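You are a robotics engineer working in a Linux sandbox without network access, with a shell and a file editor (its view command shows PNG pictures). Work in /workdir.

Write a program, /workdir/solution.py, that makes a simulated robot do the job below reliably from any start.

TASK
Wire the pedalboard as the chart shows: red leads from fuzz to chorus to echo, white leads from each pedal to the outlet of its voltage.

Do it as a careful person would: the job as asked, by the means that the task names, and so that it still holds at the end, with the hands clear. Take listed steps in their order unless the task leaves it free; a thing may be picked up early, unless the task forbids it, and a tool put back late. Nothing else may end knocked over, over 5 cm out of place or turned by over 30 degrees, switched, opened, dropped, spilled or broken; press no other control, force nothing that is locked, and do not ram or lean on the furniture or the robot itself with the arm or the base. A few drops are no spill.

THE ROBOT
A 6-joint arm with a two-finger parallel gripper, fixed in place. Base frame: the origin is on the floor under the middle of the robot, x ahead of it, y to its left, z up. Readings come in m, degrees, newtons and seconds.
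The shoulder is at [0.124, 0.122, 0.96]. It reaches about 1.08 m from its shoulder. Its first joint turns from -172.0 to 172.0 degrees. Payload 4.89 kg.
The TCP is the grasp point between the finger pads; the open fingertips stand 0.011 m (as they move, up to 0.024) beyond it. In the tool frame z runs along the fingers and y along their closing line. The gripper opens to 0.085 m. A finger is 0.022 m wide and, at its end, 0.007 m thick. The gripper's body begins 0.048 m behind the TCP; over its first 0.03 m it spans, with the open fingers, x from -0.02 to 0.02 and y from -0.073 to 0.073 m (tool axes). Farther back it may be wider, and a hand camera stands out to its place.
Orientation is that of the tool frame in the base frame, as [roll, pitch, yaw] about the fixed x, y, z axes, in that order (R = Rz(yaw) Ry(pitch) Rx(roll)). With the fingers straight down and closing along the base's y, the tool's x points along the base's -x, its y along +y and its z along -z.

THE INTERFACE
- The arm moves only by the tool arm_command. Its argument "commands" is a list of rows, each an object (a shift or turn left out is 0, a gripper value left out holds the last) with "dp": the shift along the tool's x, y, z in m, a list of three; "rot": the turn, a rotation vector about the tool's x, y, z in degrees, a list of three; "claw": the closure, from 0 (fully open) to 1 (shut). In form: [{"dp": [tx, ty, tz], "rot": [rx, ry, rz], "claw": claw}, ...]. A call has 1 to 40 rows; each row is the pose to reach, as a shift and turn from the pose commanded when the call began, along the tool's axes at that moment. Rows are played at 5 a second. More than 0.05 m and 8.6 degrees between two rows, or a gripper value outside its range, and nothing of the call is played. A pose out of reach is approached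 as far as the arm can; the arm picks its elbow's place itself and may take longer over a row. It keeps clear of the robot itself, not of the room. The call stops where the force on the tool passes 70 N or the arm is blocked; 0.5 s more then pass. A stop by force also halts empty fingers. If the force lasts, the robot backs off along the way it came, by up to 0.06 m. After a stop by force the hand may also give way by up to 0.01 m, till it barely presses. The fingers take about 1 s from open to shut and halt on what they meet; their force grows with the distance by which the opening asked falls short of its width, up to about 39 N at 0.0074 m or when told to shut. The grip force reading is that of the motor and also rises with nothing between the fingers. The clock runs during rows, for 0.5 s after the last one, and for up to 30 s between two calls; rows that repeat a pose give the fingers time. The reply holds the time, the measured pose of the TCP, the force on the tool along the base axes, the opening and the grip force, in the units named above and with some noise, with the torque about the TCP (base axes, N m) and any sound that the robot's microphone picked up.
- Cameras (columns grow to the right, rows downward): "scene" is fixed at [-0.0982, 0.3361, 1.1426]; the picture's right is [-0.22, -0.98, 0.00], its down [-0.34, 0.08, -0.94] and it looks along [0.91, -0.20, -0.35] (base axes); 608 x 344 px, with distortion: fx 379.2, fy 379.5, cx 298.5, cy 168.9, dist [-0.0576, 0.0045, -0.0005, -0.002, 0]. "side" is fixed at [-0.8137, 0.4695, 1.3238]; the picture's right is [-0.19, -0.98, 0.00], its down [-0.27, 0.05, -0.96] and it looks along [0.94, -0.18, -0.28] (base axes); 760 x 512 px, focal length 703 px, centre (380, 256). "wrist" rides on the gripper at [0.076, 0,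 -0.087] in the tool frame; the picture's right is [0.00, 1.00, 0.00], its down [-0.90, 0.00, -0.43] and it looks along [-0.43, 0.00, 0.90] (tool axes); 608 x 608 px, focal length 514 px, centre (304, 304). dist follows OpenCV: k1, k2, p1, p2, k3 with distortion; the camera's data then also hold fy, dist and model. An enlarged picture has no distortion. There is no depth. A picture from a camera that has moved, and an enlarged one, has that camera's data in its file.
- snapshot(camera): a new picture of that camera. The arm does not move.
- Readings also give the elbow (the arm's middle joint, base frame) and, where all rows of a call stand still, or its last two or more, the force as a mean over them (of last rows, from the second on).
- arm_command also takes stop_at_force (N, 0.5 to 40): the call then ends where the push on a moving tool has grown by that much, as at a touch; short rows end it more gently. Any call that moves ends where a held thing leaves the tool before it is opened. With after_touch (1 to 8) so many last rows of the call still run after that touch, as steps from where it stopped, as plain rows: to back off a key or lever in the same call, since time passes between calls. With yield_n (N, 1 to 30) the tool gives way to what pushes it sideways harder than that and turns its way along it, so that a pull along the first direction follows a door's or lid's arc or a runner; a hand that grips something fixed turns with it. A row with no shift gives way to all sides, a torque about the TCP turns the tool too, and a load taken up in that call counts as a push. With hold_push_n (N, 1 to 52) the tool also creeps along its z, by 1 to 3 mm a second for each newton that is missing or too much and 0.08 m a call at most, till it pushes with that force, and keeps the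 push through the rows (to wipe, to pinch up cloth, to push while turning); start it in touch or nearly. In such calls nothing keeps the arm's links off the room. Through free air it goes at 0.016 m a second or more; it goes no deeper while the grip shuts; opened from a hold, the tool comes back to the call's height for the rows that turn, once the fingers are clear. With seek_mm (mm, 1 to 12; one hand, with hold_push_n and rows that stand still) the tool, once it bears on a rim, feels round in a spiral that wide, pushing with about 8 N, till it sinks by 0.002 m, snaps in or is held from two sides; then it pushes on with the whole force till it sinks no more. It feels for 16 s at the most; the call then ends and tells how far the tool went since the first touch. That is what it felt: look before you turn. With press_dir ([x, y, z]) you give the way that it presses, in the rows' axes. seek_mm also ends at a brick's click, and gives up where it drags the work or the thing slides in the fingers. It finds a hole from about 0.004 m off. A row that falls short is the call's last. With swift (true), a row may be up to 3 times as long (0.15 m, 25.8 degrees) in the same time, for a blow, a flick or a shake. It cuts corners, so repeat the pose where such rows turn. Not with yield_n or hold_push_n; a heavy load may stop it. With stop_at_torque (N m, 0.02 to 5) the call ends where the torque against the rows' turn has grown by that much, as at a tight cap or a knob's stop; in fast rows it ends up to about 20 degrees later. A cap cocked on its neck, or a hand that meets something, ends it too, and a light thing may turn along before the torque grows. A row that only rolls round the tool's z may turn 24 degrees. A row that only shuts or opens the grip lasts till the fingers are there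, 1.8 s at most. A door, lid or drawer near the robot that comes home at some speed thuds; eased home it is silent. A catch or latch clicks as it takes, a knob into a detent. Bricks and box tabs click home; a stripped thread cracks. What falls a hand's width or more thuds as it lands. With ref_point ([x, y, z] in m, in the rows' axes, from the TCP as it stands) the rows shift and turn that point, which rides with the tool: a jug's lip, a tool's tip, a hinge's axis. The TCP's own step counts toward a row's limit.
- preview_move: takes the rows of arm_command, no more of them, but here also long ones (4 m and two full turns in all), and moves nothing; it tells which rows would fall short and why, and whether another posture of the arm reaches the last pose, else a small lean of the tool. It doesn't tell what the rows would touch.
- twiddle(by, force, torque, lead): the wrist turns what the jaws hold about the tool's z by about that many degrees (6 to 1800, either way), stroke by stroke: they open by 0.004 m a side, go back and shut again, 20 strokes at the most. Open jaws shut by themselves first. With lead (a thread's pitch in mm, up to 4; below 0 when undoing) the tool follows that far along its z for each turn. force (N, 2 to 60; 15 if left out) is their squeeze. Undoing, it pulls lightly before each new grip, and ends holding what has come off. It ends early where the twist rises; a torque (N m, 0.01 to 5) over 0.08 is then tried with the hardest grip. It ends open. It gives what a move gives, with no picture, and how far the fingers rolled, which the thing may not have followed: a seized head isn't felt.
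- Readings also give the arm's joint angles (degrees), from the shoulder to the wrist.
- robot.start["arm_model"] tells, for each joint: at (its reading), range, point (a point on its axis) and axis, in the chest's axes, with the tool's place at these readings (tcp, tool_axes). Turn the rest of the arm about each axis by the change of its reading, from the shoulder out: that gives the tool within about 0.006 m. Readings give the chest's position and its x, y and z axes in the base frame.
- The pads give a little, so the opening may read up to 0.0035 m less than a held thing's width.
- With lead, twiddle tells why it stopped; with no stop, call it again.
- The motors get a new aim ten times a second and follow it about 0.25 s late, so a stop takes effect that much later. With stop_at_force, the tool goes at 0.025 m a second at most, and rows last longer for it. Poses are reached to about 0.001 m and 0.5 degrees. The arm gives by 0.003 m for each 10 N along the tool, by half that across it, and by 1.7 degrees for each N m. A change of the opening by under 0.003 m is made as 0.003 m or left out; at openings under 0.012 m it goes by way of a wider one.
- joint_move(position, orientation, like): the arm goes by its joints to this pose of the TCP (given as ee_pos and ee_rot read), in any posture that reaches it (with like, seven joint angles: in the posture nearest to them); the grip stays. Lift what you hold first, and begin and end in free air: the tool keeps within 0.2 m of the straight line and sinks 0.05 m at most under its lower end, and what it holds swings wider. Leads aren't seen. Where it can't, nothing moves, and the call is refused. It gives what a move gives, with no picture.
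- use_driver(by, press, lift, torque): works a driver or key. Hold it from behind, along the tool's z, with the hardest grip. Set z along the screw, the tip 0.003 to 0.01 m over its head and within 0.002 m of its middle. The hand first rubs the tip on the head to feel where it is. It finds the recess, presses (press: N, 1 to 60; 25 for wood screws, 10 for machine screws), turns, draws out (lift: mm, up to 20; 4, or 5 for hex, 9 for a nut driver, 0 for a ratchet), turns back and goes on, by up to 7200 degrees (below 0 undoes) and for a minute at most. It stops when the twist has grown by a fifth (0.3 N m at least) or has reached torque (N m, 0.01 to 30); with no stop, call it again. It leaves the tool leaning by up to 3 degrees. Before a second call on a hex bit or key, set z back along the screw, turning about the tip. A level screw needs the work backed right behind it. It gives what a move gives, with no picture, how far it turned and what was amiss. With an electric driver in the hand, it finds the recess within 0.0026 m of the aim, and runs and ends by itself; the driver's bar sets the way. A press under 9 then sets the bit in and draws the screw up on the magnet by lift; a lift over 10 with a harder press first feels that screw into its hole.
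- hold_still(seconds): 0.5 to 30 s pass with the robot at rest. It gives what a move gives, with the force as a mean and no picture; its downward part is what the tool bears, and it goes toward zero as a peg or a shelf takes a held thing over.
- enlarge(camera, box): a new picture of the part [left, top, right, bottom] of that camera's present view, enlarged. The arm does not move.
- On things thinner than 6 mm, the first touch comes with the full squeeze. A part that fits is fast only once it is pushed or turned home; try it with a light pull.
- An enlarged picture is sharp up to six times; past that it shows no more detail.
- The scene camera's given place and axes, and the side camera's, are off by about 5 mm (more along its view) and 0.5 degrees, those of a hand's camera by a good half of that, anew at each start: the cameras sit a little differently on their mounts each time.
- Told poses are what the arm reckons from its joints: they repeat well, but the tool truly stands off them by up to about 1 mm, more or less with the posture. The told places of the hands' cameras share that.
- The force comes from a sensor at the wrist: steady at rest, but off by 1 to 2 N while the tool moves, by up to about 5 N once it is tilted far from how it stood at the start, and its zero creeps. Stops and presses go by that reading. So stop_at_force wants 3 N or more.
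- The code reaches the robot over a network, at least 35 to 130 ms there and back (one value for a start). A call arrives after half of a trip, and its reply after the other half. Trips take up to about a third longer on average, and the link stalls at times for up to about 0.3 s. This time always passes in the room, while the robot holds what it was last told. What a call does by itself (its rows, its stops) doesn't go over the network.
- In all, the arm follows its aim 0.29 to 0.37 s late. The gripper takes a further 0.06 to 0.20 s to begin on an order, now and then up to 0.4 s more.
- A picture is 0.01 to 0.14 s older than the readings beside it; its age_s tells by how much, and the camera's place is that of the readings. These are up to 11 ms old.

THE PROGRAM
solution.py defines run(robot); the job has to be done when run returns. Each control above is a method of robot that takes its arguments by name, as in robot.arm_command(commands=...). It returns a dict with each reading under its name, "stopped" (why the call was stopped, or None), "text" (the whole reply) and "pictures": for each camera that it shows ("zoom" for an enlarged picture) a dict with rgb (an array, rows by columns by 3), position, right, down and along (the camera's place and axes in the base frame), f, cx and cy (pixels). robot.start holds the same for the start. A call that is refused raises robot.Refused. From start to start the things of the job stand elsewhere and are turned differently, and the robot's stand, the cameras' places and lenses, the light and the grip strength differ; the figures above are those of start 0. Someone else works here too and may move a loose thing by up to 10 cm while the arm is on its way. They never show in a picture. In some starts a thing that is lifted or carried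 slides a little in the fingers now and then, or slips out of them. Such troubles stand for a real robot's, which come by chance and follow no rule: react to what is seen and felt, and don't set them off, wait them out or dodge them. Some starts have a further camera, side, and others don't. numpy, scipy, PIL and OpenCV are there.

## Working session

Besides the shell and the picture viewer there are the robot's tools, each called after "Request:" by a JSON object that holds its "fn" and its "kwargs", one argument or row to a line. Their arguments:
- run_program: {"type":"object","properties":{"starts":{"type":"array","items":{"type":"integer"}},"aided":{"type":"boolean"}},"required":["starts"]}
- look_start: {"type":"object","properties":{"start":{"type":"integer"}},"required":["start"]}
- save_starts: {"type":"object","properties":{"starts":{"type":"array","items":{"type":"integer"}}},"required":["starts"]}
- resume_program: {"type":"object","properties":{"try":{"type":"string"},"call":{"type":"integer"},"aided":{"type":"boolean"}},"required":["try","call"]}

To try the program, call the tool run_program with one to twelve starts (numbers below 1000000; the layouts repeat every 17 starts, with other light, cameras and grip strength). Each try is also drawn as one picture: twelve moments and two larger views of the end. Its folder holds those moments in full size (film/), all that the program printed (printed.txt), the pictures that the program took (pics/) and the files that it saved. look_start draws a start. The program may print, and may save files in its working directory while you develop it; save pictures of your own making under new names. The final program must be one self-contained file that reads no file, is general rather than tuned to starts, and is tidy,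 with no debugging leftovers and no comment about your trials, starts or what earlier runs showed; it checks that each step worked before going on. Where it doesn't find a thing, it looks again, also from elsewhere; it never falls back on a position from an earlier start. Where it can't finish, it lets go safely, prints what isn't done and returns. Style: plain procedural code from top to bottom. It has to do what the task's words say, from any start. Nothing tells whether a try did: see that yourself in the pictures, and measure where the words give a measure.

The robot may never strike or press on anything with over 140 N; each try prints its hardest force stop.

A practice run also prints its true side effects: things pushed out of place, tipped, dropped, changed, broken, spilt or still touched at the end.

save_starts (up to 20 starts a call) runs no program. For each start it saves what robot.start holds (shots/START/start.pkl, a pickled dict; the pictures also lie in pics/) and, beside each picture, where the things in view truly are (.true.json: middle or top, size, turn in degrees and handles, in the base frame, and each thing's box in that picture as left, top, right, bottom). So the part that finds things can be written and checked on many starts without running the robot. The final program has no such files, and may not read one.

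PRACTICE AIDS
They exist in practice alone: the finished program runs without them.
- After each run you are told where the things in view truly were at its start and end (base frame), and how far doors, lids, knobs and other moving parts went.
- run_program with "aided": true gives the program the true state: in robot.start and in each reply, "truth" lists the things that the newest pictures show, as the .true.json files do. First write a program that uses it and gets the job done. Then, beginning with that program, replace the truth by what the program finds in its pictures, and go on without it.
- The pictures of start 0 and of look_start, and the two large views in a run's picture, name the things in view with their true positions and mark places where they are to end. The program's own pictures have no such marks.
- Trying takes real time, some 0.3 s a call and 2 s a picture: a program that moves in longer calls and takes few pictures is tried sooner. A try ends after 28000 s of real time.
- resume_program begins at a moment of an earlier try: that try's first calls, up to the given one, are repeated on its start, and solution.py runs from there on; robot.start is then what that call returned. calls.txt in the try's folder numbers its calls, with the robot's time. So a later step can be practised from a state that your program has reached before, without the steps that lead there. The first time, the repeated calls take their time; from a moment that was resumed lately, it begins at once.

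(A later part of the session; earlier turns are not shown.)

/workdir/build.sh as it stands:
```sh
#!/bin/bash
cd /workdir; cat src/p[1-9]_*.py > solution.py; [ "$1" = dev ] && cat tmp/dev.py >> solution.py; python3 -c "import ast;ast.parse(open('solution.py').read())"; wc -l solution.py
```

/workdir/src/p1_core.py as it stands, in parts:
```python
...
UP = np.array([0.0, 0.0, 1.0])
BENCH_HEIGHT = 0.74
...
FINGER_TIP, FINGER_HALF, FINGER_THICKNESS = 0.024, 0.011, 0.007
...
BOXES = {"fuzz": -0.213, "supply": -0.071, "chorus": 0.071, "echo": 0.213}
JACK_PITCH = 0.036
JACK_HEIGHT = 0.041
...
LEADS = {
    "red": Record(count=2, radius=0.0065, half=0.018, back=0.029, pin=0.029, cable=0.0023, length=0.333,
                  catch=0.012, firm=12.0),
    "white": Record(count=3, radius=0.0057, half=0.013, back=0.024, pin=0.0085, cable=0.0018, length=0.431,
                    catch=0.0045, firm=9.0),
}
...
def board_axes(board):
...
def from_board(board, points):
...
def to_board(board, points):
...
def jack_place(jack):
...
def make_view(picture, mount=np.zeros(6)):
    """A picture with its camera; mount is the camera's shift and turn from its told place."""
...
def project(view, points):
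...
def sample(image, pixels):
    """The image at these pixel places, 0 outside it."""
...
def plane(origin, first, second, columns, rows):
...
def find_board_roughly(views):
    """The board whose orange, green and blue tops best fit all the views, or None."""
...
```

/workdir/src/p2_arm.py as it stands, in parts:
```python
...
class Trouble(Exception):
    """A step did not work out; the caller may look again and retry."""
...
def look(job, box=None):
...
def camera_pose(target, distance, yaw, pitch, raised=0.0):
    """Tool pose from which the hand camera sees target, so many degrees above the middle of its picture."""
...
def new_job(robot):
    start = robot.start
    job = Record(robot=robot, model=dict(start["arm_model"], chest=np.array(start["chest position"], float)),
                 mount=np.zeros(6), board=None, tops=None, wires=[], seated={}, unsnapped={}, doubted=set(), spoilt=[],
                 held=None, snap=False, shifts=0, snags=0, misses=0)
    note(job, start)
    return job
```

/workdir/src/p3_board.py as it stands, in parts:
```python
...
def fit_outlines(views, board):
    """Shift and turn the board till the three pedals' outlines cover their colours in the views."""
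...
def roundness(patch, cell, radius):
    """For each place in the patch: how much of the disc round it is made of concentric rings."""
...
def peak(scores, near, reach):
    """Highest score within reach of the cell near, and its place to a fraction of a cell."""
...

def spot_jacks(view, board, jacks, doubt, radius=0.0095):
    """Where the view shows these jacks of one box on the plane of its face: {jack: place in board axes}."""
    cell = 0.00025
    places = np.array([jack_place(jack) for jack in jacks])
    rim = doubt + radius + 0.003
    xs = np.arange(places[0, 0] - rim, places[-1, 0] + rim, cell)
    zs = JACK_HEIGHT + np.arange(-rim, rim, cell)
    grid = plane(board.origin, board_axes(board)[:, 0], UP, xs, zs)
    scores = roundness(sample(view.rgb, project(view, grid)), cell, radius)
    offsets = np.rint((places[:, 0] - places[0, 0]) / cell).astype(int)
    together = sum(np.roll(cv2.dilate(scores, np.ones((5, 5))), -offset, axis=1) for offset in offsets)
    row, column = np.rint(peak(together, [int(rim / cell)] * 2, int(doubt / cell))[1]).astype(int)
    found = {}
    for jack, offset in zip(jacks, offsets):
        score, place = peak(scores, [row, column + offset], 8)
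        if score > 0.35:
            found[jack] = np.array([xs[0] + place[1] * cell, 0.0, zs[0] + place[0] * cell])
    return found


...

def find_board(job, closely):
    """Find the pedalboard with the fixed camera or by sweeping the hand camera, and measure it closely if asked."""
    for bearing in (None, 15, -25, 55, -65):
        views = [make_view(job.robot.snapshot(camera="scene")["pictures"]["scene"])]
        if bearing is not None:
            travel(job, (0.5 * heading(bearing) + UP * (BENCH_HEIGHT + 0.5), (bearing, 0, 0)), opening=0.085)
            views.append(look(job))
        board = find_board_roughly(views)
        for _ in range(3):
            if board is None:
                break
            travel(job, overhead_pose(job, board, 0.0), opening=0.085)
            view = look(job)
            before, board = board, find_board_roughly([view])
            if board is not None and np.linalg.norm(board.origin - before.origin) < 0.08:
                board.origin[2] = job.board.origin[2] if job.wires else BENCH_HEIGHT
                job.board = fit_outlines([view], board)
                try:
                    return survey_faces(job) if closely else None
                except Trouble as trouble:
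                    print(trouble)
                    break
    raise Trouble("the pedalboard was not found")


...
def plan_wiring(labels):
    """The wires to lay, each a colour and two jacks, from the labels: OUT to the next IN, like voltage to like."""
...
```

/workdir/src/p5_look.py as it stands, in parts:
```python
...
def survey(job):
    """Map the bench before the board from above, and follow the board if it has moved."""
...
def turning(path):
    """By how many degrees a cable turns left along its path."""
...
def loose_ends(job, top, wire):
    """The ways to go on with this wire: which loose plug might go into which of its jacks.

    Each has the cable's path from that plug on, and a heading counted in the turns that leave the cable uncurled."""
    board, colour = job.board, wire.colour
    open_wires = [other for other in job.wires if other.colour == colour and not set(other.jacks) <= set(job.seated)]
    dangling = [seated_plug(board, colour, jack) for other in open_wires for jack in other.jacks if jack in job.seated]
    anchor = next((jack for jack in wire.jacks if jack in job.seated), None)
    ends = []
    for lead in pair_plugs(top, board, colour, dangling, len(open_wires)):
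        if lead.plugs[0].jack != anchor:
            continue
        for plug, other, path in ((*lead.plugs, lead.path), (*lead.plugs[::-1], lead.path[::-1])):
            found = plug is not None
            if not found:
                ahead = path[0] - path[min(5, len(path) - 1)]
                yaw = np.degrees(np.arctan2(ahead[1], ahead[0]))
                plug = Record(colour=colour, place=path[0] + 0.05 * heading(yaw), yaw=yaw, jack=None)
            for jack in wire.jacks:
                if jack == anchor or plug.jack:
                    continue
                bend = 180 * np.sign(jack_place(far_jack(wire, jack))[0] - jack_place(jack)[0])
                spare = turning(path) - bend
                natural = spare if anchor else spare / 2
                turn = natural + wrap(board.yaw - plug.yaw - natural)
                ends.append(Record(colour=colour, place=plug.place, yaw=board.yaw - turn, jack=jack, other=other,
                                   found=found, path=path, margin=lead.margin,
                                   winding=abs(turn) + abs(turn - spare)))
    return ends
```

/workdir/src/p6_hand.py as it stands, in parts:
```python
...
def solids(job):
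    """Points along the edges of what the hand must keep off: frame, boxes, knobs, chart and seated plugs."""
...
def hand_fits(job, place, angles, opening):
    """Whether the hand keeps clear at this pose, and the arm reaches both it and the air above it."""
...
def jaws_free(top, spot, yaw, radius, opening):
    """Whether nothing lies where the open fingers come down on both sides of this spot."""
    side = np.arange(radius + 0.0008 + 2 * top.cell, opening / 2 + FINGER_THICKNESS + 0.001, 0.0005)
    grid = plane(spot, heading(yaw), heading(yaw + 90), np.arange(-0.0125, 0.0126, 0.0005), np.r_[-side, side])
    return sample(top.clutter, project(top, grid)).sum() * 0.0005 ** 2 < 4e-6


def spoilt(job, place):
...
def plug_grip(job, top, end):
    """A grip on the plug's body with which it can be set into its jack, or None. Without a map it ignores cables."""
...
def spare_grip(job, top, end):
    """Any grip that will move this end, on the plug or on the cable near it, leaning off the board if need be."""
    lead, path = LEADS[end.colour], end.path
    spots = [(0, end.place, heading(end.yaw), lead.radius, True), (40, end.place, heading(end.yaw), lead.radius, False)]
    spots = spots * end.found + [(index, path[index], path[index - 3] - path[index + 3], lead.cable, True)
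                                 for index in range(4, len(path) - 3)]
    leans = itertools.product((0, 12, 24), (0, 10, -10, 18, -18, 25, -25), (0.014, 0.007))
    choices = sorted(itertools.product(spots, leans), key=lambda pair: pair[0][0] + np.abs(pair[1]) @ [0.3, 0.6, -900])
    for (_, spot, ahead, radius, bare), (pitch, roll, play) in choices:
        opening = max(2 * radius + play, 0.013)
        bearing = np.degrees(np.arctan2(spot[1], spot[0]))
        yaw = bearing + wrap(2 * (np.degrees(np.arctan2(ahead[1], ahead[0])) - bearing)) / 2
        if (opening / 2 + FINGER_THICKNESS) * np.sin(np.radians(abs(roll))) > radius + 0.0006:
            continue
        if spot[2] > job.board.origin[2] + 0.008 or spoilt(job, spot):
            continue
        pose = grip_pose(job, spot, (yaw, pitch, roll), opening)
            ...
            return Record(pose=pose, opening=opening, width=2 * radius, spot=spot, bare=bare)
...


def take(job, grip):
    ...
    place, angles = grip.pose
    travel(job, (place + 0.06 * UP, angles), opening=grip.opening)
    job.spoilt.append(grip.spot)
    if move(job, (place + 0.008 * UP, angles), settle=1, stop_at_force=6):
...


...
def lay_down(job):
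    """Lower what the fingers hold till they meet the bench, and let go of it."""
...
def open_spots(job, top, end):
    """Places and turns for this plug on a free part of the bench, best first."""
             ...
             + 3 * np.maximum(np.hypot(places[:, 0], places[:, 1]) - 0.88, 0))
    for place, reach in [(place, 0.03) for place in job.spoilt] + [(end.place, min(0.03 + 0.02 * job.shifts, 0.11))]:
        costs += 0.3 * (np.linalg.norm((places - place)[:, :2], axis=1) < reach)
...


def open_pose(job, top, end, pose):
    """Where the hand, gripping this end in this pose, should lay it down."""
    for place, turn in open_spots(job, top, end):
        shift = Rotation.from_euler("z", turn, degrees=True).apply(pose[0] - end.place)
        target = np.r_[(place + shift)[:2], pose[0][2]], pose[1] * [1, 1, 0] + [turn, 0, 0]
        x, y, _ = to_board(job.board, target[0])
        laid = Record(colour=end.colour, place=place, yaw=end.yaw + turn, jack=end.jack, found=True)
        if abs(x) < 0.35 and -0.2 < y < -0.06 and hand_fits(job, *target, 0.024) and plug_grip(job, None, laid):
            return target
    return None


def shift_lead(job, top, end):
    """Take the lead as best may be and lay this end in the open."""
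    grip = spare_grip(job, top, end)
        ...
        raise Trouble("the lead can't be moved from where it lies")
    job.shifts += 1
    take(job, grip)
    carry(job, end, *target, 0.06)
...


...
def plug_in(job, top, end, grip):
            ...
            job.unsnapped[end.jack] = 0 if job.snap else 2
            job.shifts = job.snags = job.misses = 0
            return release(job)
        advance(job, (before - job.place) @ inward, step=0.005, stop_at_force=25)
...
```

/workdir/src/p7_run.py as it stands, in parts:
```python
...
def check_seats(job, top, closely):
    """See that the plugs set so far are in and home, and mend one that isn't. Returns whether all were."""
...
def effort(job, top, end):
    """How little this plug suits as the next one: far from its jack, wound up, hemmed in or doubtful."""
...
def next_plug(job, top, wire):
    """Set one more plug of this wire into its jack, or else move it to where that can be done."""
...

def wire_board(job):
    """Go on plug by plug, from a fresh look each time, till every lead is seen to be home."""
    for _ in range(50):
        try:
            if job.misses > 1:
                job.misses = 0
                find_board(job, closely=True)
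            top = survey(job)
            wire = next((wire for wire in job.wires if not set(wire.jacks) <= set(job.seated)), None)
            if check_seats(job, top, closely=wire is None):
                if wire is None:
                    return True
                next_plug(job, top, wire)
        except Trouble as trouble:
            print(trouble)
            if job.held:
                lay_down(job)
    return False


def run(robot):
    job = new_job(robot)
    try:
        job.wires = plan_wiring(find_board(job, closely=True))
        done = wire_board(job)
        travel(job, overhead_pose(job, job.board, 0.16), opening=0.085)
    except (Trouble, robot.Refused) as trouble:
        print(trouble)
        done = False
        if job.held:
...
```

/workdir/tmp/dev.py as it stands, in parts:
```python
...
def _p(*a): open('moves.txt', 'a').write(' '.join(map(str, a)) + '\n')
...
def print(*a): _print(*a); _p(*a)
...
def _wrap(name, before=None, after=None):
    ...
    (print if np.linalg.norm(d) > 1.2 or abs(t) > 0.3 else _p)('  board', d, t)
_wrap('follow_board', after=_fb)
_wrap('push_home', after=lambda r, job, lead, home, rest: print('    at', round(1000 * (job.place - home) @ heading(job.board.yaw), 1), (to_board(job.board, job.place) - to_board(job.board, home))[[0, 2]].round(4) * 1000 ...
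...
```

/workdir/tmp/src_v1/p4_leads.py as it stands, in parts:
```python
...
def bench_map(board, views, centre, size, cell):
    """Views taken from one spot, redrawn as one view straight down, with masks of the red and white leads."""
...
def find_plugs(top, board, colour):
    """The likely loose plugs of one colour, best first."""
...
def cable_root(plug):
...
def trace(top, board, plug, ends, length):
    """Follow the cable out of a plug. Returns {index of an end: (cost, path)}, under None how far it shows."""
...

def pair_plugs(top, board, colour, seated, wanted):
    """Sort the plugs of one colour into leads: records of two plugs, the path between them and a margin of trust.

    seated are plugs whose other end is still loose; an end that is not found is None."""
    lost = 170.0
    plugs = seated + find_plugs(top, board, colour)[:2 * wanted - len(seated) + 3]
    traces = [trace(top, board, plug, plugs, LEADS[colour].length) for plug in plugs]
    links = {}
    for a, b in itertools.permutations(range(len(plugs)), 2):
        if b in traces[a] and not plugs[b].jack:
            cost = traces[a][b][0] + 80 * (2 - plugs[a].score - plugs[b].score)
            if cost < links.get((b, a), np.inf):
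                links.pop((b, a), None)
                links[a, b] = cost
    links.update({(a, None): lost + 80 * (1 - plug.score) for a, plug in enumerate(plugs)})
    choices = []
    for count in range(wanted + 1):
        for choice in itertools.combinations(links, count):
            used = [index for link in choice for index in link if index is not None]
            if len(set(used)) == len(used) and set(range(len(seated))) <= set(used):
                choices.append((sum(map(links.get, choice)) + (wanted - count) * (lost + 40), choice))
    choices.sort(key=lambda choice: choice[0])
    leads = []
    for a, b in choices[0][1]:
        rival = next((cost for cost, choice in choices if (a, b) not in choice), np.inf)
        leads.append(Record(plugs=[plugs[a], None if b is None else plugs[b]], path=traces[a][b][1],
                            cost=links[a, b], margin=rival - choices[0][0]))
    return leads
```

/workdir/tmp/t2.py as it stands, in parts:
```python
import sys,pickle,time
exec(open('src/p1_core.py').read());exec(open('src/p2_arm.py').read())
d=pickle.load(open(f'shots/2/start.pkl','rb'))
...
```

```bash
cd /workdir && ls runs/011_start20/04* runs/011_start29/2[0-4]*jpg; python3 - <<'EOF'
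import cv2,glob,numpy as np
fs=glob.glob('runs/011_start20/04c*.jpg')+glob.glob('runs/011_start29/20c*.jpg')+glob.glob('runs/011_start29/21c*.jpg')+glob.glob('runs/011_start29/23c*.jpg')
cv2.imwrite('tmp/a.png',np.hstack([cv2.resize(cv2.imread(f),(400,400)) for f in fs]))
EOF
awk '/^21 PLUG/,/^--- round 22/' runs/011_start29/moves.txt | cut -c1-170 | head -5; awk '/^23 PLUG/,/^--- round 24/' runs/011_start29/moves.txt | cut -c1-170 | head -5; grep -h -A4 " PLUG " runs/011_start*/moves.txt | grep stopped | awk '{print $0}' | sed 's/F\[.*\] w/w/' | cut -c1-90 | head -60
```

```text
runs/011_start20/04c7.jpg
runs/011_start20/04c7.pkl
runs/011_start20/04s.jpg
runs/011_start20/04s.pkl
runs/011_start29/20c32.jpg
runs/011_start29/20s.jpg
runs/011_start29/21c33.jpg
runs/011_start29/21s.jpg
runs/011_start29/22c34.jpg
runs/011_start29/22h35.jpg
runs/011_start29/22s.jpg
runs/011_start29/23c36.jpg
runs/011_start29/23s.jpg
runs/011_start29/24h37.jpg
runs/011_start29/24s.jpg
21 PLUG -228 -158 78 > supply 1 p 3
842.3 [-223.5 -158.5   84.2] [127.1   3.1  -0. ] F[-0.1 -0.2  0.3] w0.0177 [] 
845.4 [-223.8 -158.7   33. ] [127.2   3.1  -0. ] F[ 0.1 -0.1 -0.1] w0.0177 [] 
847.0 [-223.6 -158.2   28.3] [127.2   3.1   0.1] F[-0.2 -0.4  1.5] w0.0177 [] stopped in row 5: the force on the tool changed by as much as was aske
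the fingers did not come down on the bare bench
23 PLUG -261 -152 81 > supply 1 p 3
922.9 [-257.8 -152.8   84.5] [129.5   2.8   0.1] F[-0.6 -0.2  0. ] w0.0177 [] 
926.0 [-257.5 -152.1   33.2] [129.5   2.8   0.1] F[-0.5 -0.4 -0.3] w0.0177 [] 
927.5 [-257.4 -151.9   28.3] [130.    3.3   0.3] F[-0.6 -0.7  0.8] w0.0177 [] stopped in row 5: the force on the tool changed by as much as was aske
the fingers did not come down on the bare bench
53.5 [-182.8  -65.4   24.5] [136.9   3.1  -0.2] w0.0244 [] stopped in row 7: the force on 
138.0 [ 85.9 -76.8  24.2] [-23.4   3.1   0.1] w0.0244 [] stopped in row 7: the force on th
189.4 [318.6 -85.   24.3] [-50.9   3.1  -0.1] w0.0244 [] stopped in row 7: the force on th
243.8 [-127.5 -106.5   24.5] [118.3   3.    0. ] w0.0235 [] stopped in row 7: the force on
302.9 [ 178.9 -110.6   24.3] [-41.6   2.6  -0.1] w0.0223 [] stopped in row 7: the force on
354.6 [-183.  -163.5   24.7] [133.5   3.2  -0.1] w0.0229 [] stopped in row 7: the force on
404.6 [-118.2 -180.1   24.6] [136.2   3.    0.2] w0.0229 [] stopped in row 7: the force on
455.5 [ 342.8 -157.    24.3] [-34.5   3.    0. ] w0.0229 [] stopped in row 7: the force on
516.5 [-312.9 -231.2   24.4] [139.6   2.8   0.3] w0.0229 [] stopped in row 7: the force on
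576.4 [ 164.1 -172.1   24.5] [-42.6   3.1   0.1] w0.0223 [] stopped in row 7: the force on
51.2 [195.4 -76.5  24.4] [-45.6   3.    0. ] w0.0243 [] stopped in row 7: the force on the
141.1 [-245.1  -75.    24.5] [120.6   2.9   0.3] w0.0243 [] stopped in row 7: the force on
191.6 [ 236.4 -115.9   24.5] [-44.8   3.1  -0.1] w0.0243 [] stopped in row 7: the force on
240.9 [-130.2 -102.6   24.5] [123.1   3.2   0. ] w0.0243 [] stopped in row 7: the force on
303.4 [ 290.2 -170.7   24.6] [-47.1   2.9   0.2] w0.0228 [] stopped in row 7: the force on
399.3 [-137.7 -174.2   24.8] [128.9   2.9   0.1] w0.0177 [] stopped in row 7: the force on
455.2 [-156.3 -133.1   24.9] [133.    3.   -0.2] w0.0171 [] stopped in row 7: the force on
505.4 [ 316.  -233.6   24.6] [-74.2   3.    0. ] w0.0225 [] stopped in row 7: the force on
561.3 [-282.1 -118.8   24.6] [124.6   2.9   0. ] w0.0228 [] stopped in row 6: the force on
607.3 [ 168.5 -203.1   24.5] [-45.9   2.7  -0.2] w0.0225 [] stopped in row 6: the force on
53.9 [176.5 -75.1  24.3] [-58.8   3.1   0. ] w0.024 [] stopped in row 7: the force on the 
133.9 [-237.4  -51.7   25.5] [98.8 10.7  0.1] w0.024 [] stopped in row 7: the force on the
181.8 [323.  -97.2  28.9] [-49.    2.9  -0.3] w0.0192 [] stopped in row 4: the force on th
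203.9 [-62.9 -67.3  24.4] [133.5   3.3   0. ] w0.024 [] stopped in row 7: the force on the
51.1 [-151.1  -77.4   26.3] [139.2   3.    0.3] w0.0245 [] stopped in row 6: the force on 
213.2 [ 86.2 -80.4  26.3] [-15.6   3.   -0. ] w0.024 [] stopped in row 6: the force on the
325.2 [116.9 -76.5  26.3] [-40.2   3.1   0.2] w0.0236 [] stopped in row 7: the force on th
601.5 [ 95.1 -90.5  26.3] [58.5  2.7 -0.1] w0.024 [] stopped in row 7: the force on the to
680.6 [ 215.3 -113.6   26.4] [-16.9   2.9  -0.2] w0.0228 [] stopped in row 7: the force on
773.2 [-98.1 -86.2  25.9] [107.4   2.9   0. ] w0.0224 [] stopped in row 6: the force on th
824.0 [ 105.9 -211.2   27.8] [-52.7   3.    0. ] w0.0177 [] stopped in row 6: the force on
847.0 [-223.6 -158.2   28.3] [127.2   3.1   0.1] w0.0177 [] stopped in row 5: the force on
869.9 [ 239.9 -208.8   26.3] [-46.5   3.1  -0.2] w0.0228 [] stopped in row 6: the force on
927.5 [-257.4 -151.9   28.3] [130.    3.3   0.3] w0.0177 [] stopped in row 5: the force on
989.0 [-255.9 -111.1   26.3] [123.    3.2   0. ] w0.0224 [] stopped in row 6: the force on
1084.4 [-304.8  -92.7   26.2] [122.6   2.9   0. ] w0.0219 [] stopped in row 6: the force o
1148.4 [-357.7 -157.4   26.2] [131.5   3.    0.1] w0.0224 [] stopped in row 6: the force o
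1204.0 [ 128.5 -216.    26.3] [-47.1   3.    0.1] w0.0228 [] stopped in row 6: the force o
```

View /workdir/tmp/a.png

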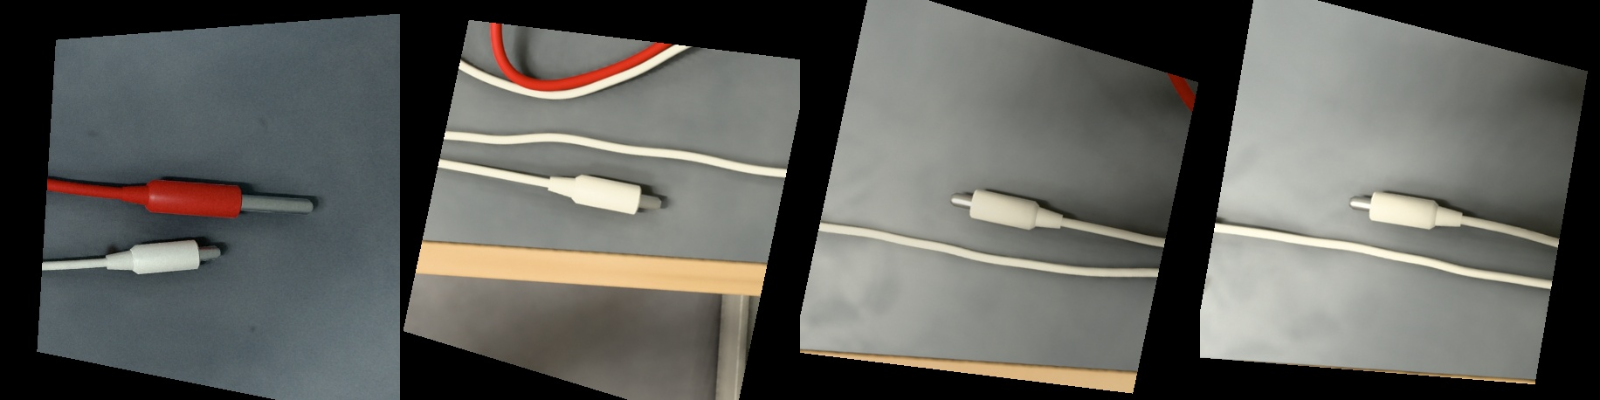

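```bash
cd /workdir && python3 tmp/m.py 011_start29 07s 11s 12s 13s 14s 15s 18s 19s 22s 30s; grep -h "ends" runs/011_start{17,18,29}/moves.txt | grep supply | sed -E 's/\(\[[-0-9, ]+\], [-0-9]+, (True|False), ([0-9]+)\)/\1:\2/g' | cut -c1-140
```

```text
  ends [('echo', 0), ('supply', 0)] [True:104, True:104, True:111, True:111, True:92, True:92]
  ends [('echo', 0), ('supply', 0)] [True:151]
  ends [('chorus', 0), ('supply', 1)] [True:117, True:117, True:101, True:101]
  ends [('chorus', 0), ('supply', 1)] [True:158]
  ends [('fuzz', 0), ('supply', -1)] [True:103, True:103]
  ends [('fuzz', 0), ('supply', -1)] [True:147]
  ends [('echo', 0), ('supply', 0)] [True:22, True:22, True:22, True:22, True:141, True:141]
  ends [('echo', 0), ('supply', 0)] [True:23]
  ends [('echo', 0), ('supply', 0)] [True:31]
  ends [('chorus', 0), ('supply', 1)] [True:138, True:138, True:27, True:27]
  ends [('chorus', 0), ('supply', 1)] [True:24]
  ends [('fuzz', 0), ('supply', -1)] [True:101, True:101]
  ends [('fuzz', 0), ('supply', -1)] [True:146]
  ends [('echo', 0), ('supply', 0)] [True:117, True:117, True:109, True:109, True:130, True:130]
  ends [('echo', 0), ('supply', 0)] [False:999]
  ends [('echo', 0), ('supply', 0)] [True:130]
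  ends [('chorus', 0), ('supply', 1)] [True:132, True:132, True:118, True:118]
  ends [('chorus', 0), ('supply', 1)] [True:118, True:118, True:130, True:130]
  ends [('chorus', 0), ('supply', 1)] [True:118, True:118, True:131, True:131]
  ends [('chorus', 0), ('supply', 1)] [True:138]
  ends [('chorus', 0), ('supply', 1)] [True:133]
  ends [('chorus', 0), ('supply', 1)] [True:132]
  ends [('chorus', 0), ('supply', 1)] [True:113]
  ends [('fuzz', 0), ('supply', -1)] [True:113, True:113]
  ends [('fuzz', 0), ('supply', -1)] [True:129]
```

View /workdir/tmp/a.png

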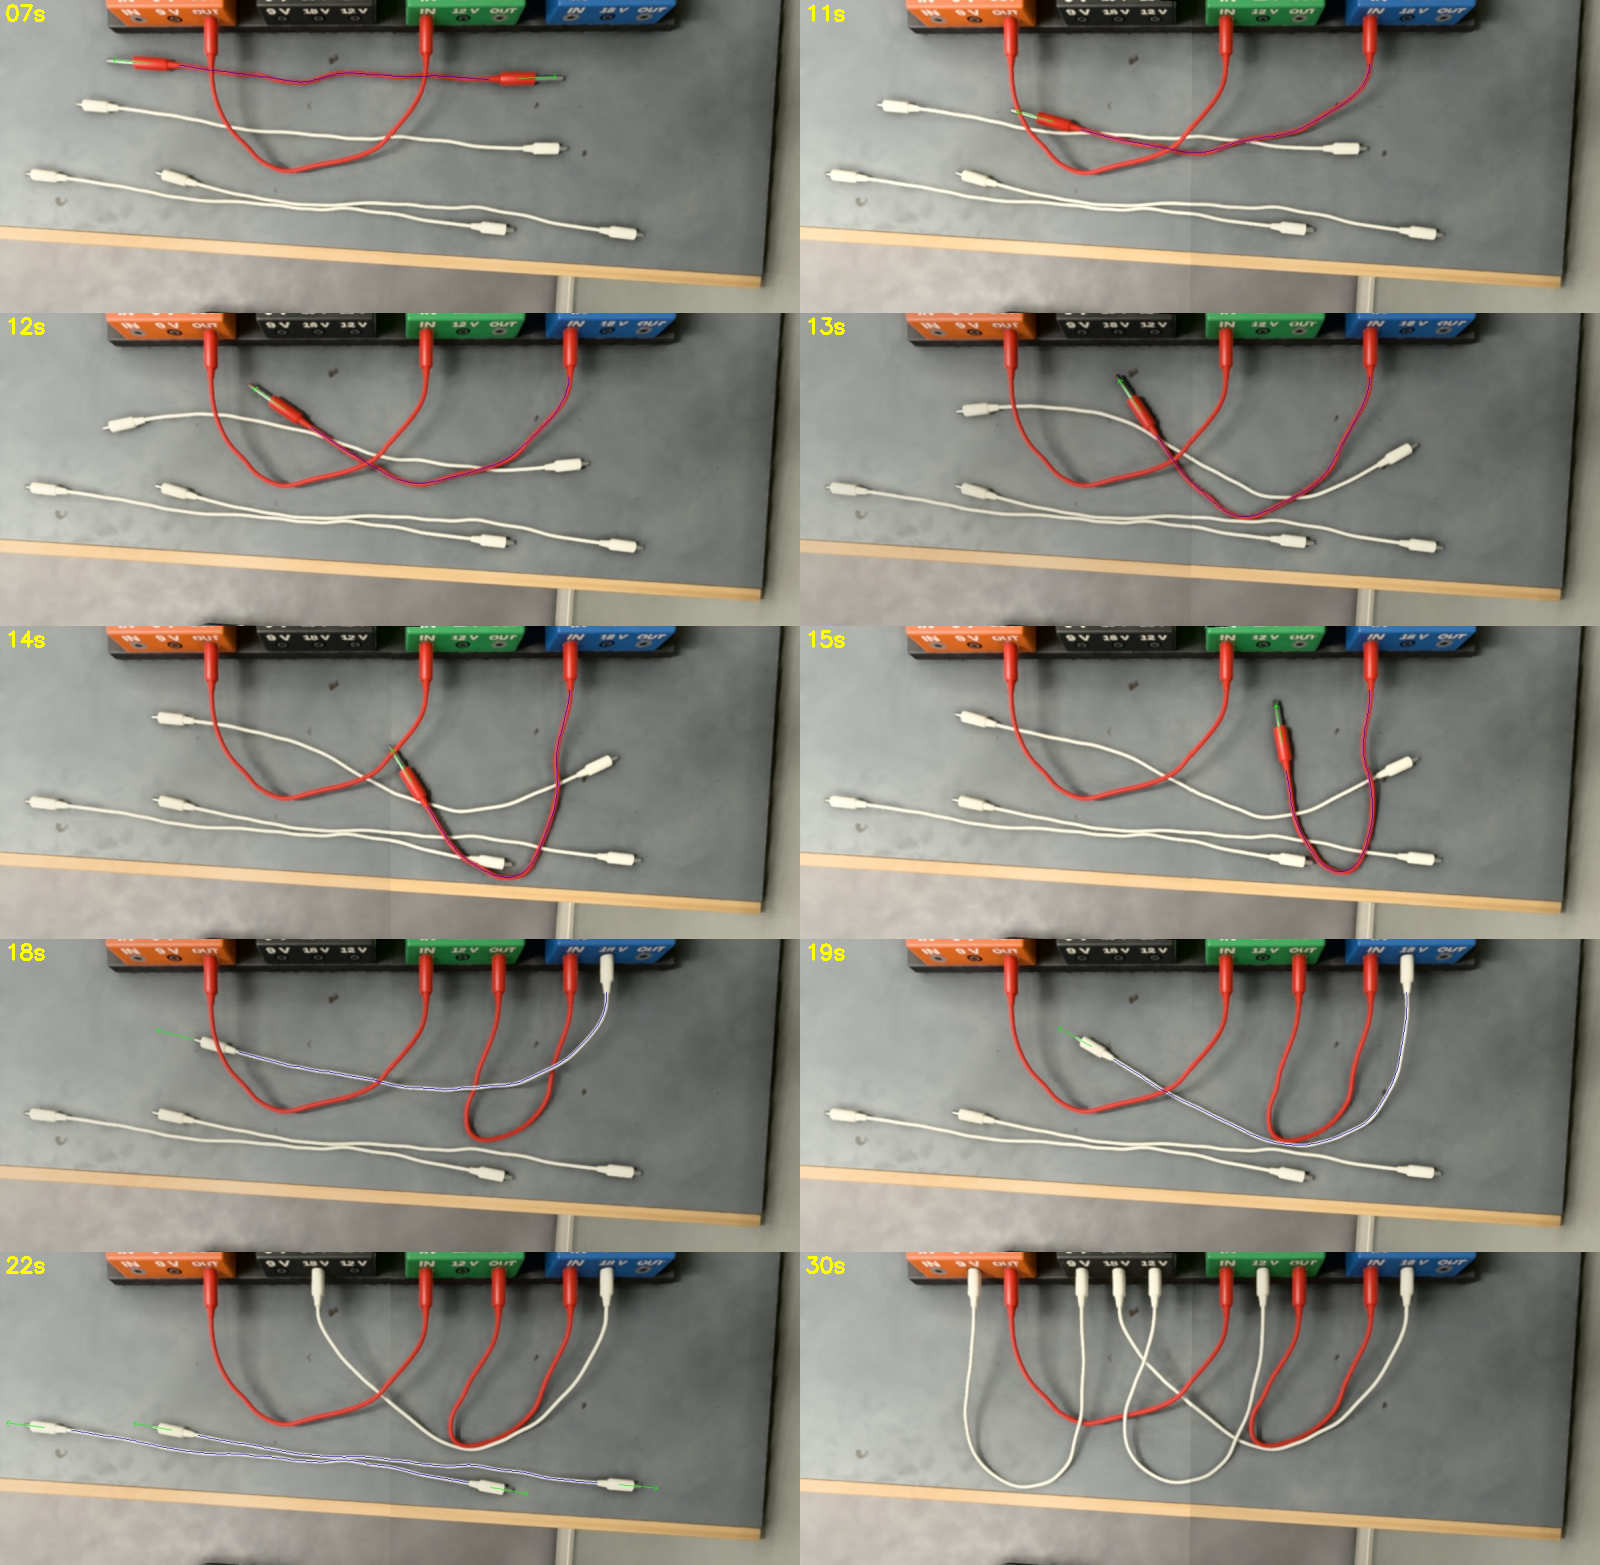

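View /workdir/runs/011_start18/film.png

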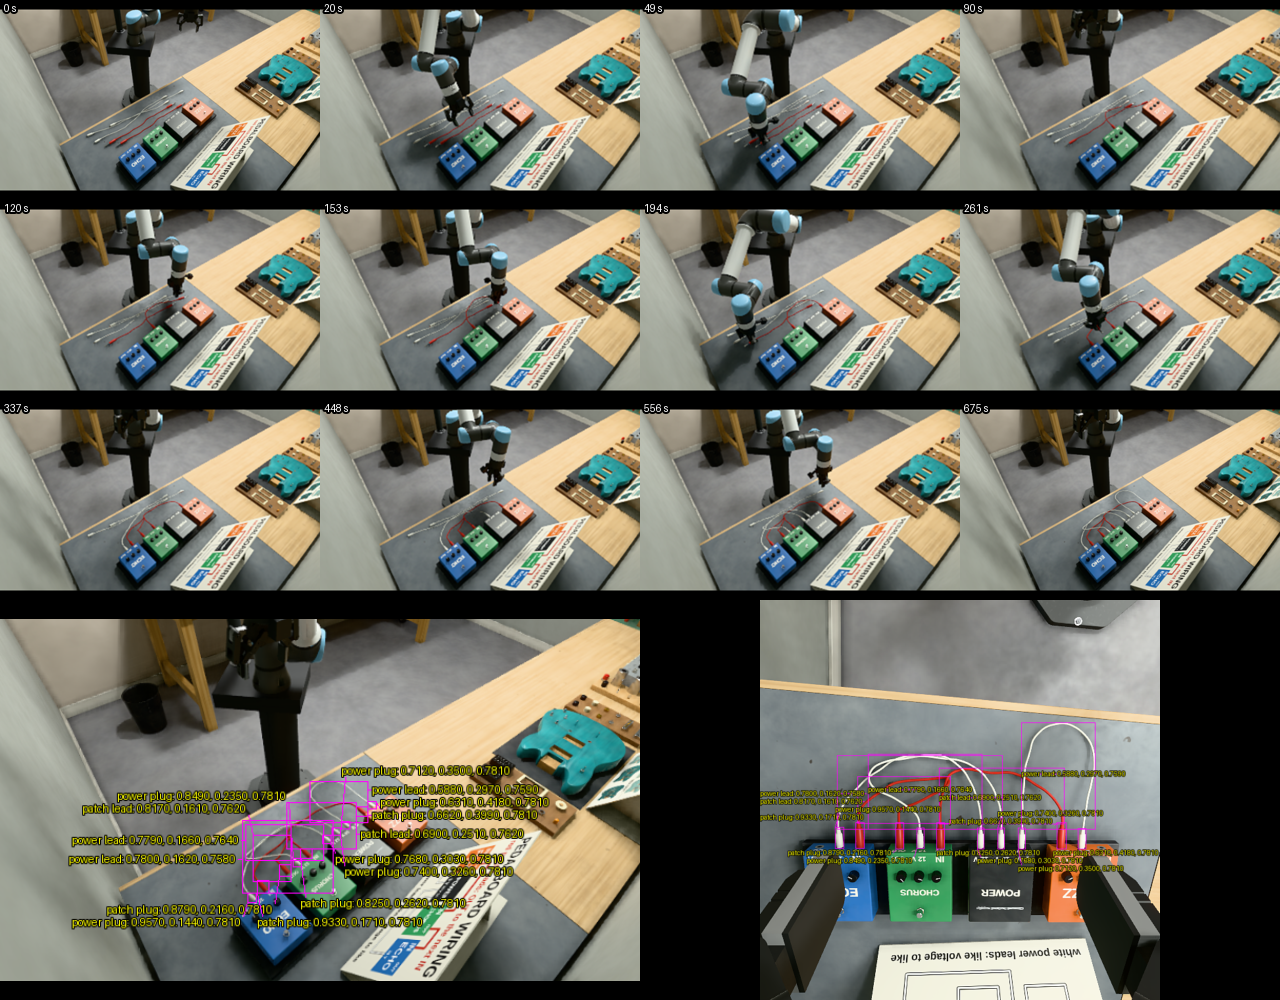

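```bash
cd /workdir && python3 - <<'EOF'
import cv2,glob,numpy as np
ims=[]
for run in ('011_start17','011_start29'):
    fs=sorted(glob.glob(f'runs/{run}/pics/*wrist.png'))[2:9]
    ims.append(np.hstack([cv2.resize(cv2.imread(f)[150:460,130:480],(225,200),interpolation=cv2.INTER_AREA) for f in fs]))
cv2.imwrite('tmp/a.png',np.vstack(ims))
EOF
```

```text
(no output)
```

View /workdir/tmp/a.png

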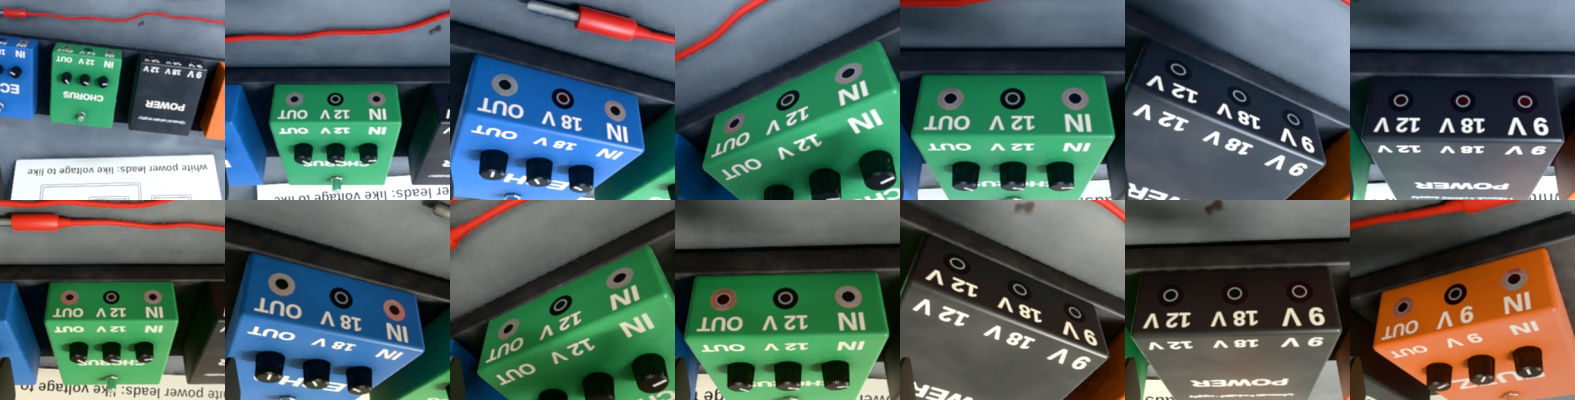

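```bash
cd /workdir && cat > tmp/sub.py <<'EOF'
def sub(path, old, new):
    s = open(path).read()
    assert s.count(old) == 1, (path, old, s.count(old))
    open(path, 'w').write(s.replace(old, new))
def between(path, a, b, new):
    s = open(path).read()
    i = s.index(a); j = s.index(b, i) if b else len(s)
    open(path, 'w').write(s[:i] + new + s[j:])
EOF
python3 - <<'EOF'
exec(open('tmp/sub.py').read())
between('src/p3_board.py', 'def spot_jacks(', 'def find_board(', '''def spot_jacks(job, picture, box, doubt, radius=0.0095):
    """Where the picture shows the empty jacks of this box, as (picture, jack, pixel) sightings."""
    board, view, cell = job.board, make_view(picture, job.mount), 0.00025
    rim = doubt + radius + 0.003
    xs = BOXES[box] + np.arange(-JACK_PITCH - rim, JACK_PITCH + rim, cell)
    zs = JACK_HEIGHT + np.arange(-rim, rim, cell)
    grid = plane(board.origin, board_axes(board)[:, 0], UP, xs, zs)
    scores = roundness(sample(view.rgb, project(view, grid)), cell, radius)
    offsets = {(box, k): round((k + 1) * JACK_PITCH / cell) for k in (-1, 0, 1) if (box, k) not in job.seated}
    widened = cv2.dilate(scores, np.ones((5, 5)))
    together = sum((np.roll(widened, -offset, axis=1) for offset in offsets.values()), np.zeros(scores.shape))
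    row, column = np.rint(peak(together, [int(rim / cell)] * 2, int(doubt / cell))[1]).astype(int)
    sightings = []
    for jack, offset in offsets.items():
        score, (z, x) = peak(scores, [row, column + offset], 8)
        if score > 0.35:
            sightings.append((picture, jack, project(view, from_board(board, [xs[0] + x * cell, 0, zs[0] + z * cell]))))
    return sightings


def adjust(job, sightings):
    """Fit the board's place and, till the wiring begins, the hand camera's seat. Returns the usual miss in pixels."""
    board, seat_doubt = job.board, np.repeat([0.003, 0.004], 3) * (0.01 if job.wires else 1)
    seat_guess = job.mount * bool(job.wires)

    def moved(x):
        return Record(origin=board.origin + x[:3], yaw=board.yaw + np.degrees(x[3]))

    def misses(x):
        views = {id(picture): make_view(picture, x[4:]) for picture, _, _ in sightings}
        gaps = [project(views[id(picture)], from_board(moved(x), jack_place(jack))) - pixel
                for picture, jack, pixel in sightings]
        return np.r_[np.ravel(gaps), (x[4:] - seat_guess) / seat_doubt,
                     (moved(x).origin[2] - BENCH_HEIGHT) / 0.0007, x[3] / 0.05]

    fit = least_squares(misses, np.r_[np.zeros(4), job.mount], x_scale=0.001)
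    fit = least_squares(misses, fit.x, loss="soft_l1", x_scale=0.001)
    job.board, job.mount = moved(fit.x), fit.x[4:]
    return float(np.median(np.abs(fit.fun[:2 * len(sightings)])))


def label(job, picture, jack):
    """The lettering over a jack, as a small grey picture."""
    view = make_view(picture, job.mount)
    grid = plane(from_board(job.board, jack_place(jack)), board_axes(job.board)[:, 0], UP,
                 np.arange(-0.016, 0.016, 0.0003), np.arange(0.009, 0.023, 0.0003))
    return sample(view.rgb, project(view, grid)).min(-1).astype(np.float32)


def survey_faces(job):
    """Look at each box's face from close by and refine the board. Returns the labels that were read."""
    shots, sightings = [], []
    tours = [("chorus", 0, 28, 0.29), ("echo", 22, 30, 0.20), ("chorus", -30, 15, 0.18), ("chorus", 0, 32, 0.19),
             ("supply", 30, 15, 0.18), ("supply", 0, 32, 0.19), ("fuzz", -22, 30, 0.20)]
    for box, turn, pitch, distance in tours:
        target = from_board(job.board, jack_place((box, 0)))
        poses = [camera_pose(target, distance, job.board.yaw + turn * share, pitch - less)
                 for less in (0, 10, -10) for share in (1, 0, -1)]
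        pose = next((pose for pose in poses if reachable(job, *pose)), None)
        if pose is not None:
            travel(job, pose, opening=0.085, height=0.12)
            shots.append((look(job).picture, box))
            sightings += spot_jacks(job, *shots[-1], 0.014 if sightings or job.wires else 0.03)
            if len(sightings) >= 2:
                adjust(job, sightings)
    for doubt in (0.014, 0.004):
        sightings = [sighting for shot in shots for sighting in spot_jacks(job, *shot, doubt)]
        if len({jack[0] for _, jack, _ in sightings}) < 2 or adjust(job, sightings) > 1.5:
            raise Trouble("the jacks are not where the pedals seem to be")
    job.tops = None
    return {(box, k): label(job, picture, (box, k)) for picture, box in shots for k in (-1, 0, 1)}


''')

between('src/p4_leads.py', 'def pair_plugs(', None, '''def pair_plugs(top, board, colour, seated, wanted):
    """Sort the plugs of one colour into leads: records of two plugs, the path between them and a margin of trust.

    seated are plugs whose other end is still loose; where their cable can't be followed, they take a plug that is
    left over. An end that is not found is None."""
    lost, length = 170.0, LEADS[colour].length
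    plugs = seated + find_plugs(top, board, colour)[:2 * wanted - len(seated) + 3]
    traces = [trace(top, board, plug, plugs, length) for plug in plugs]
    links = {}
    for a, b in itertools.permutations(range(len(plugs)), 2):
        ways = [(*traces[a][b], True)] if b in traces[a] else []
        if plugs[a].jack and plugs[b].score > 0.7 and np.linalg.norm(cable_root(plugs[a]) - cable_root(plugs[b])) < length:
            ways.append((lost - 35, traces[b][None][1][::-1], False))
        if ways and not plugs[b].jack:
            cost, path, whole = min(ways, key=lambda way: way[0])
            cost += 80 * (2 - plugs[a].score - plugs[b].score)
            if (b, a) not in links or cost < links[b, a].cost:
                links.pop((b, a), None)
                links[a, b] = Record(plugs=[plugs[a], plugs[b]], cost=cost, path=path, whole=whole)
    for a, plug in enumerate(plugs):
        links[a, None] = Record(plugs=[plug, None], cost=lost + 80 * (1 - plug.score), path=traces[a][None][1], whole=False)
    choices = []
    for count in range(wanted + 1):
        for choice in itertools.combinations(links, count):
            used = [index for link in choice for index in link if index is not None]
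            if len(set(used)) == len(used) and set(range(len(seated))) <= set(used):
                choices.append((sum(links[link].cost for link in choice) + (wanted - count) * (lost + 40), choice))
    least, best = min(choices, key=lambda choice: choice[0])
    for link in best:
        links[link].margin = min((cost for cost, choice in choices if link not in choice), default=np.inf) - least
    return [links[link] for link in best]
''')
sub('src/p5_look.py', "                spare = turning(path) - bend\n", "                spare = turning(path) - bend if lead.whole and job.stalls < 3 else 0.0\n")
sub('src/p2_arm.py', "shifts=0, snags=0", "stalls=0, snags=0")
sub('src/p6_hand.py', "min(0.03 + 0.02 * job.shifts, 0.11)", "min(0.03 + 0.02 * job.stalls, 0.11)")
sub('src/p6_hand.py', "    job.shifts += 1\n", "")
sub('src/p6_hand.py', "            job.shifts = job.snags = job.misses = 0\n", "")
sub('src/p6_hand.py', "opening / 2 + FINGER_THICKNESS + 0.001, 0.0005)", "opening / 2 + FINGER_THICKNESS + 0.002, 0.0005)")
sub('src/p6_hand.py', '''    spots = spots * end.found + [(index, path[index], path[index - 3] - path[index + 3], lead.cable, True)
                                 for index in range(4, len(path) - 3)]
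''', '''    spots = spots * end.found + [(index + 70 * (not bare), path[index], path[index - 3] - path[index + 3], lead.cable, bare)
                                 for index in range(4, len(path) - 3) for bare in (True, False)]
''')
sub('src/p6_hand.py', '''    travel(job, (place + 0.06 * UP, angles), opening=grip.opening)
''', '''    travel(job, (place + 0.075 * UP, angles), opening=grip.opening)
''')
between('src/p6_hand.py', 'def open_pose(', 'def shift_lead(', '''def open_pose(job, top, end, pose):
    """Where the hand, gripping this end in this pose, should lay it down: if may be, where it can then be plugged in."""
    for choosy, (place, turn) in itertools.product((True, False), open_spots(job, top, end)):
        shift = Rotation.from_euler("z", turn, degrees=True).apply(pose[0] - end.place)
        target = np.r_[(place + shift)[:2], pose[0][2]], pose[1] * [1, 1, 0] + [turn, 0, 0]
        x, y, _ = to_board(job.board, target[0])
        laid = Record(colour=end.colour, place=place, yaw=end.yaw + turn, jack=end.jack, found=True)
        if abs(x) < 0.35 and -0.2 < y < -0.06 and hand_fits(job, *target, 0.024):
            if not choosy or plug_grip(job, None, laid):
                return target
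    return None


''')
between('src/p7_run.py', 'def wire_board(', 'def run(', '''def wire_board(job):
    """Go on plug by plug, from a fresh look each time, till every lead is seen to be home."""
    for _ in range(80):
        count = len(job.seated)
        try:
            if job.misses > 1:
                job.misses = 0
                find_board(job, closely=True)
            top = survey(job)
            wire = next((wire for wire in job.wires if not set(wire.jacks) <= set(job.seated)), None)
            if check_seats(job, top, closely=wire is None):
                if wire is None:
                    return True
                next_plug(job, top, wire)
        except Trouble as trouble:
            print(trouble)
            if job.held:
                lay_down(job)
        job.stalls += 1
        if len(job.seated) > count:
            job.stalls = job.snags = job.misses = 0
        if job.stalls % 6 == 0:
            job.spoilt.clear()
        if job.stalls > 20:
            break
    return False


''')
sub('tmp/dev.py', "_wrap('follow_board'", "_wrap('adjust', after=lambda r, job, s: _p('  adjust', len(s), round(r, 2), (job.mount * 1000).round(1), job.board.origin.round(4)))\n_wrap('follow_board'")
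EOF
./build.sh dev; cat > tmp/t10.py <<'EOF'
import sys,pickle,json,glob,time
from PIL import Image
exec(''.join(open(f).read() for f in sorted(glob.glob('src/p*.py'))))
np.set_printoptions(suppress=True,linewidth=200)
def load(f):
    d=json.load(open(f[:-4]+'.json')); d['rgb']=np.array(Image.open(f).convert('RGB')); return d
def travel(*a,**k): pass
def reachable(*a): return True
for run,first in (('011_start29',2),('011_start20',2),('011_start17',3),('011_start18',2)):
    d=pickle.load(open(f'runs/{run}/01s.pkl','rb'))
    fs=sorted(glob.glob(f'runs/{run}/pics/*wrist.png'))
    job=Record(mount=np.zeros(6),wires=[],seated={})
    v=make_view(load(fs[first-1])); job.board=fit_outlines([v],find_board_roughly([v]))
    it=iter(fs[first:]); look=lambda job: make_view(load(next(it)),job.mount)
    t=time.time(); labels=survey_faces(job)
    b=Record(origin=d['board'][0],yaw=d['board'][1])
    print(run,(to_board(b,job.board.origin)*1000).round(2),round(job.board.yaw-b.yaw,2),(job.mount*1000).round(1),round(time.time()-t,1),[w.jacks for w in plan_wiring(labels)])
EOF
python3 tmp/t10.py; cat > tmp/t11.py <<'EOF'
import sys,pickle,glob,time
exec(''.join(open(f).read() for f in sorted(glob.glob('src/p*.py'))))
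np.set_printoptions(suppress=True,linewidth=200)
def state(f):
    d=pickle.load(open(f,'rb')); a=d['args']; b=Record(origin=a[0][0],yaw=a[0][1])
    top=bench_map(b,[make_view(p,d['mount']) for p in a[1]],*a[2:])
    job=Record(board=b,mount=d['mount'],seated=d['seated'],wires=[Record(colour=c,jacks=j) for c,j in d['wires']],model=d['model'],spoilt=d['spoilt'],stalls=d.get('stalls',0),doubted=set())
    job.solids=solids(job)
    return job,top
if __name__=='__main__':
  for f in sys.argv[1:]:
    job,top=state(f)
    wire=next((w for w in job.wires if not set(w.jacks)<=set(job.seated)),None)
    if wire is None: continue
    print(f,[(np.round(to_board(job.board,p.place)[:2]*1000).tolist(),round(p.score,2)) for p in find_plugs(top,job.board,wire.colour)])
    for e in loose_ends(job,top,wire): print('   ',np.round(to_board(job.board,e.place)[:2]*1000),round(e.yaw-job.board.yaw),e.found,round(min(e.margin,999)),e.jack,round(effort(job,top,e),2),plug_grip(job,top,e) is not None)
EOF
python3 tmp/t11.py runs/011_start20/06s.pkl runs/011_start29/18s.pkl runs/011_start18/07s.pkl runs/011_start18/10s.pkl
```

```text
1214 solution.py
011_start29 [ 3.56 -2.24  1.44] 0.34 [-6.2 -1.7 -2.2  2.5  1.8  4.8] 6.7 [[('fuzz', 1), ('chorus', -1)], [('chorus', 1), ('echo', -1)], [('echo', 0), ('supply', 0)], [('chorus', 0), ('supply', 1)], [('fuzz', 0), ('supply', -1)]]
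011_start20 [0.02 0.   0.08] -0.0 [-0.6  2.7 -5.  -2.   1.7  1.9] 6.9 [[('fuzz', 1), ('chorus', -1)], [('chorus', 1), ('echo', -1)], [('echo', 0), ('supply', 0)], [('chorus', 0), ('supply', 1)], [('fuzz', 0), ('supply', -1)]]
011_start17 [ 0.06 -0.01  0.13] 0.0 [-1.6  0.  -1.7  1.  -2.4 -0.8] 6.9 [[('fuzz', 1), ('chorus', -1)], [('chorus', 1), ('echo', -1)], [('echo', 0), ('supply', 0)], [('chorus', 0), ('supply', 1)], [('fuzz', 0), ('supply', -1)]]
011_start18 [ 0.02 -0.01 -0.  ] 0.0 [-1.1 -0.1 -0.7  1.5  1.5 -2.6] 7.1 [[('fuzz', 1), ('chorus', -1)], [('chorus', 1), ('echo', -1)], [('echo', 0), ('supply', 0)], [('chorus', 0), ('supply', 1)], [('fuzz', 0), ('supply', -1)]]
runs/011_start20/06s.pkl [([213.0, -52.0], 0.86), ([38.0, -4.0], 0.83), ([112.0, -7.0], 0.62), ([-190.0, -7.0], 0.61), ([35.0, -83.0], 0.6)]
    [213. -52.] -110 True 3 ('echo', -1) 1.03 False
runs/011_start29/18s.pkl [([106.0, -214.0], 0.93), ([241.0, -211.0], 0.93), ([180.0, -317.0], 0.84), ([-229.0, -154.0], 0.84), ([183.0, -269.0], 0.82), ([-362.0, -152.0], 0.78), ([228.0, -11.0], 0.58)]
    [ 180. -317.] 177 True 2 ('supply', 0) 2.72 False
runs/011_start18/07s.pkl [([301.0, -226.0], 0.94), ([-163.0, -132.0], 0.89), ([-287.0, -116.0], 0.89), ([178.0, -202.0], 0.88), ([-184.0, -155.0], 0.88), ([202.0, -317.0], 0.73)]
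    [-184. -155.] 84 True 23 ('supply', 0) 1.28 False
runs/011_start18/10s.pkl [([179.0, -202.0], 0.94), ([319.0, -236.0], 0.94), ([-286.0, -117.0], 0.88), ([227.0, -1.0], 0.78), ([203.0, -317.0], 0.73)]
    [ 319. -236.] -124 True 24 ('chorus', 0) 1.33 True
```

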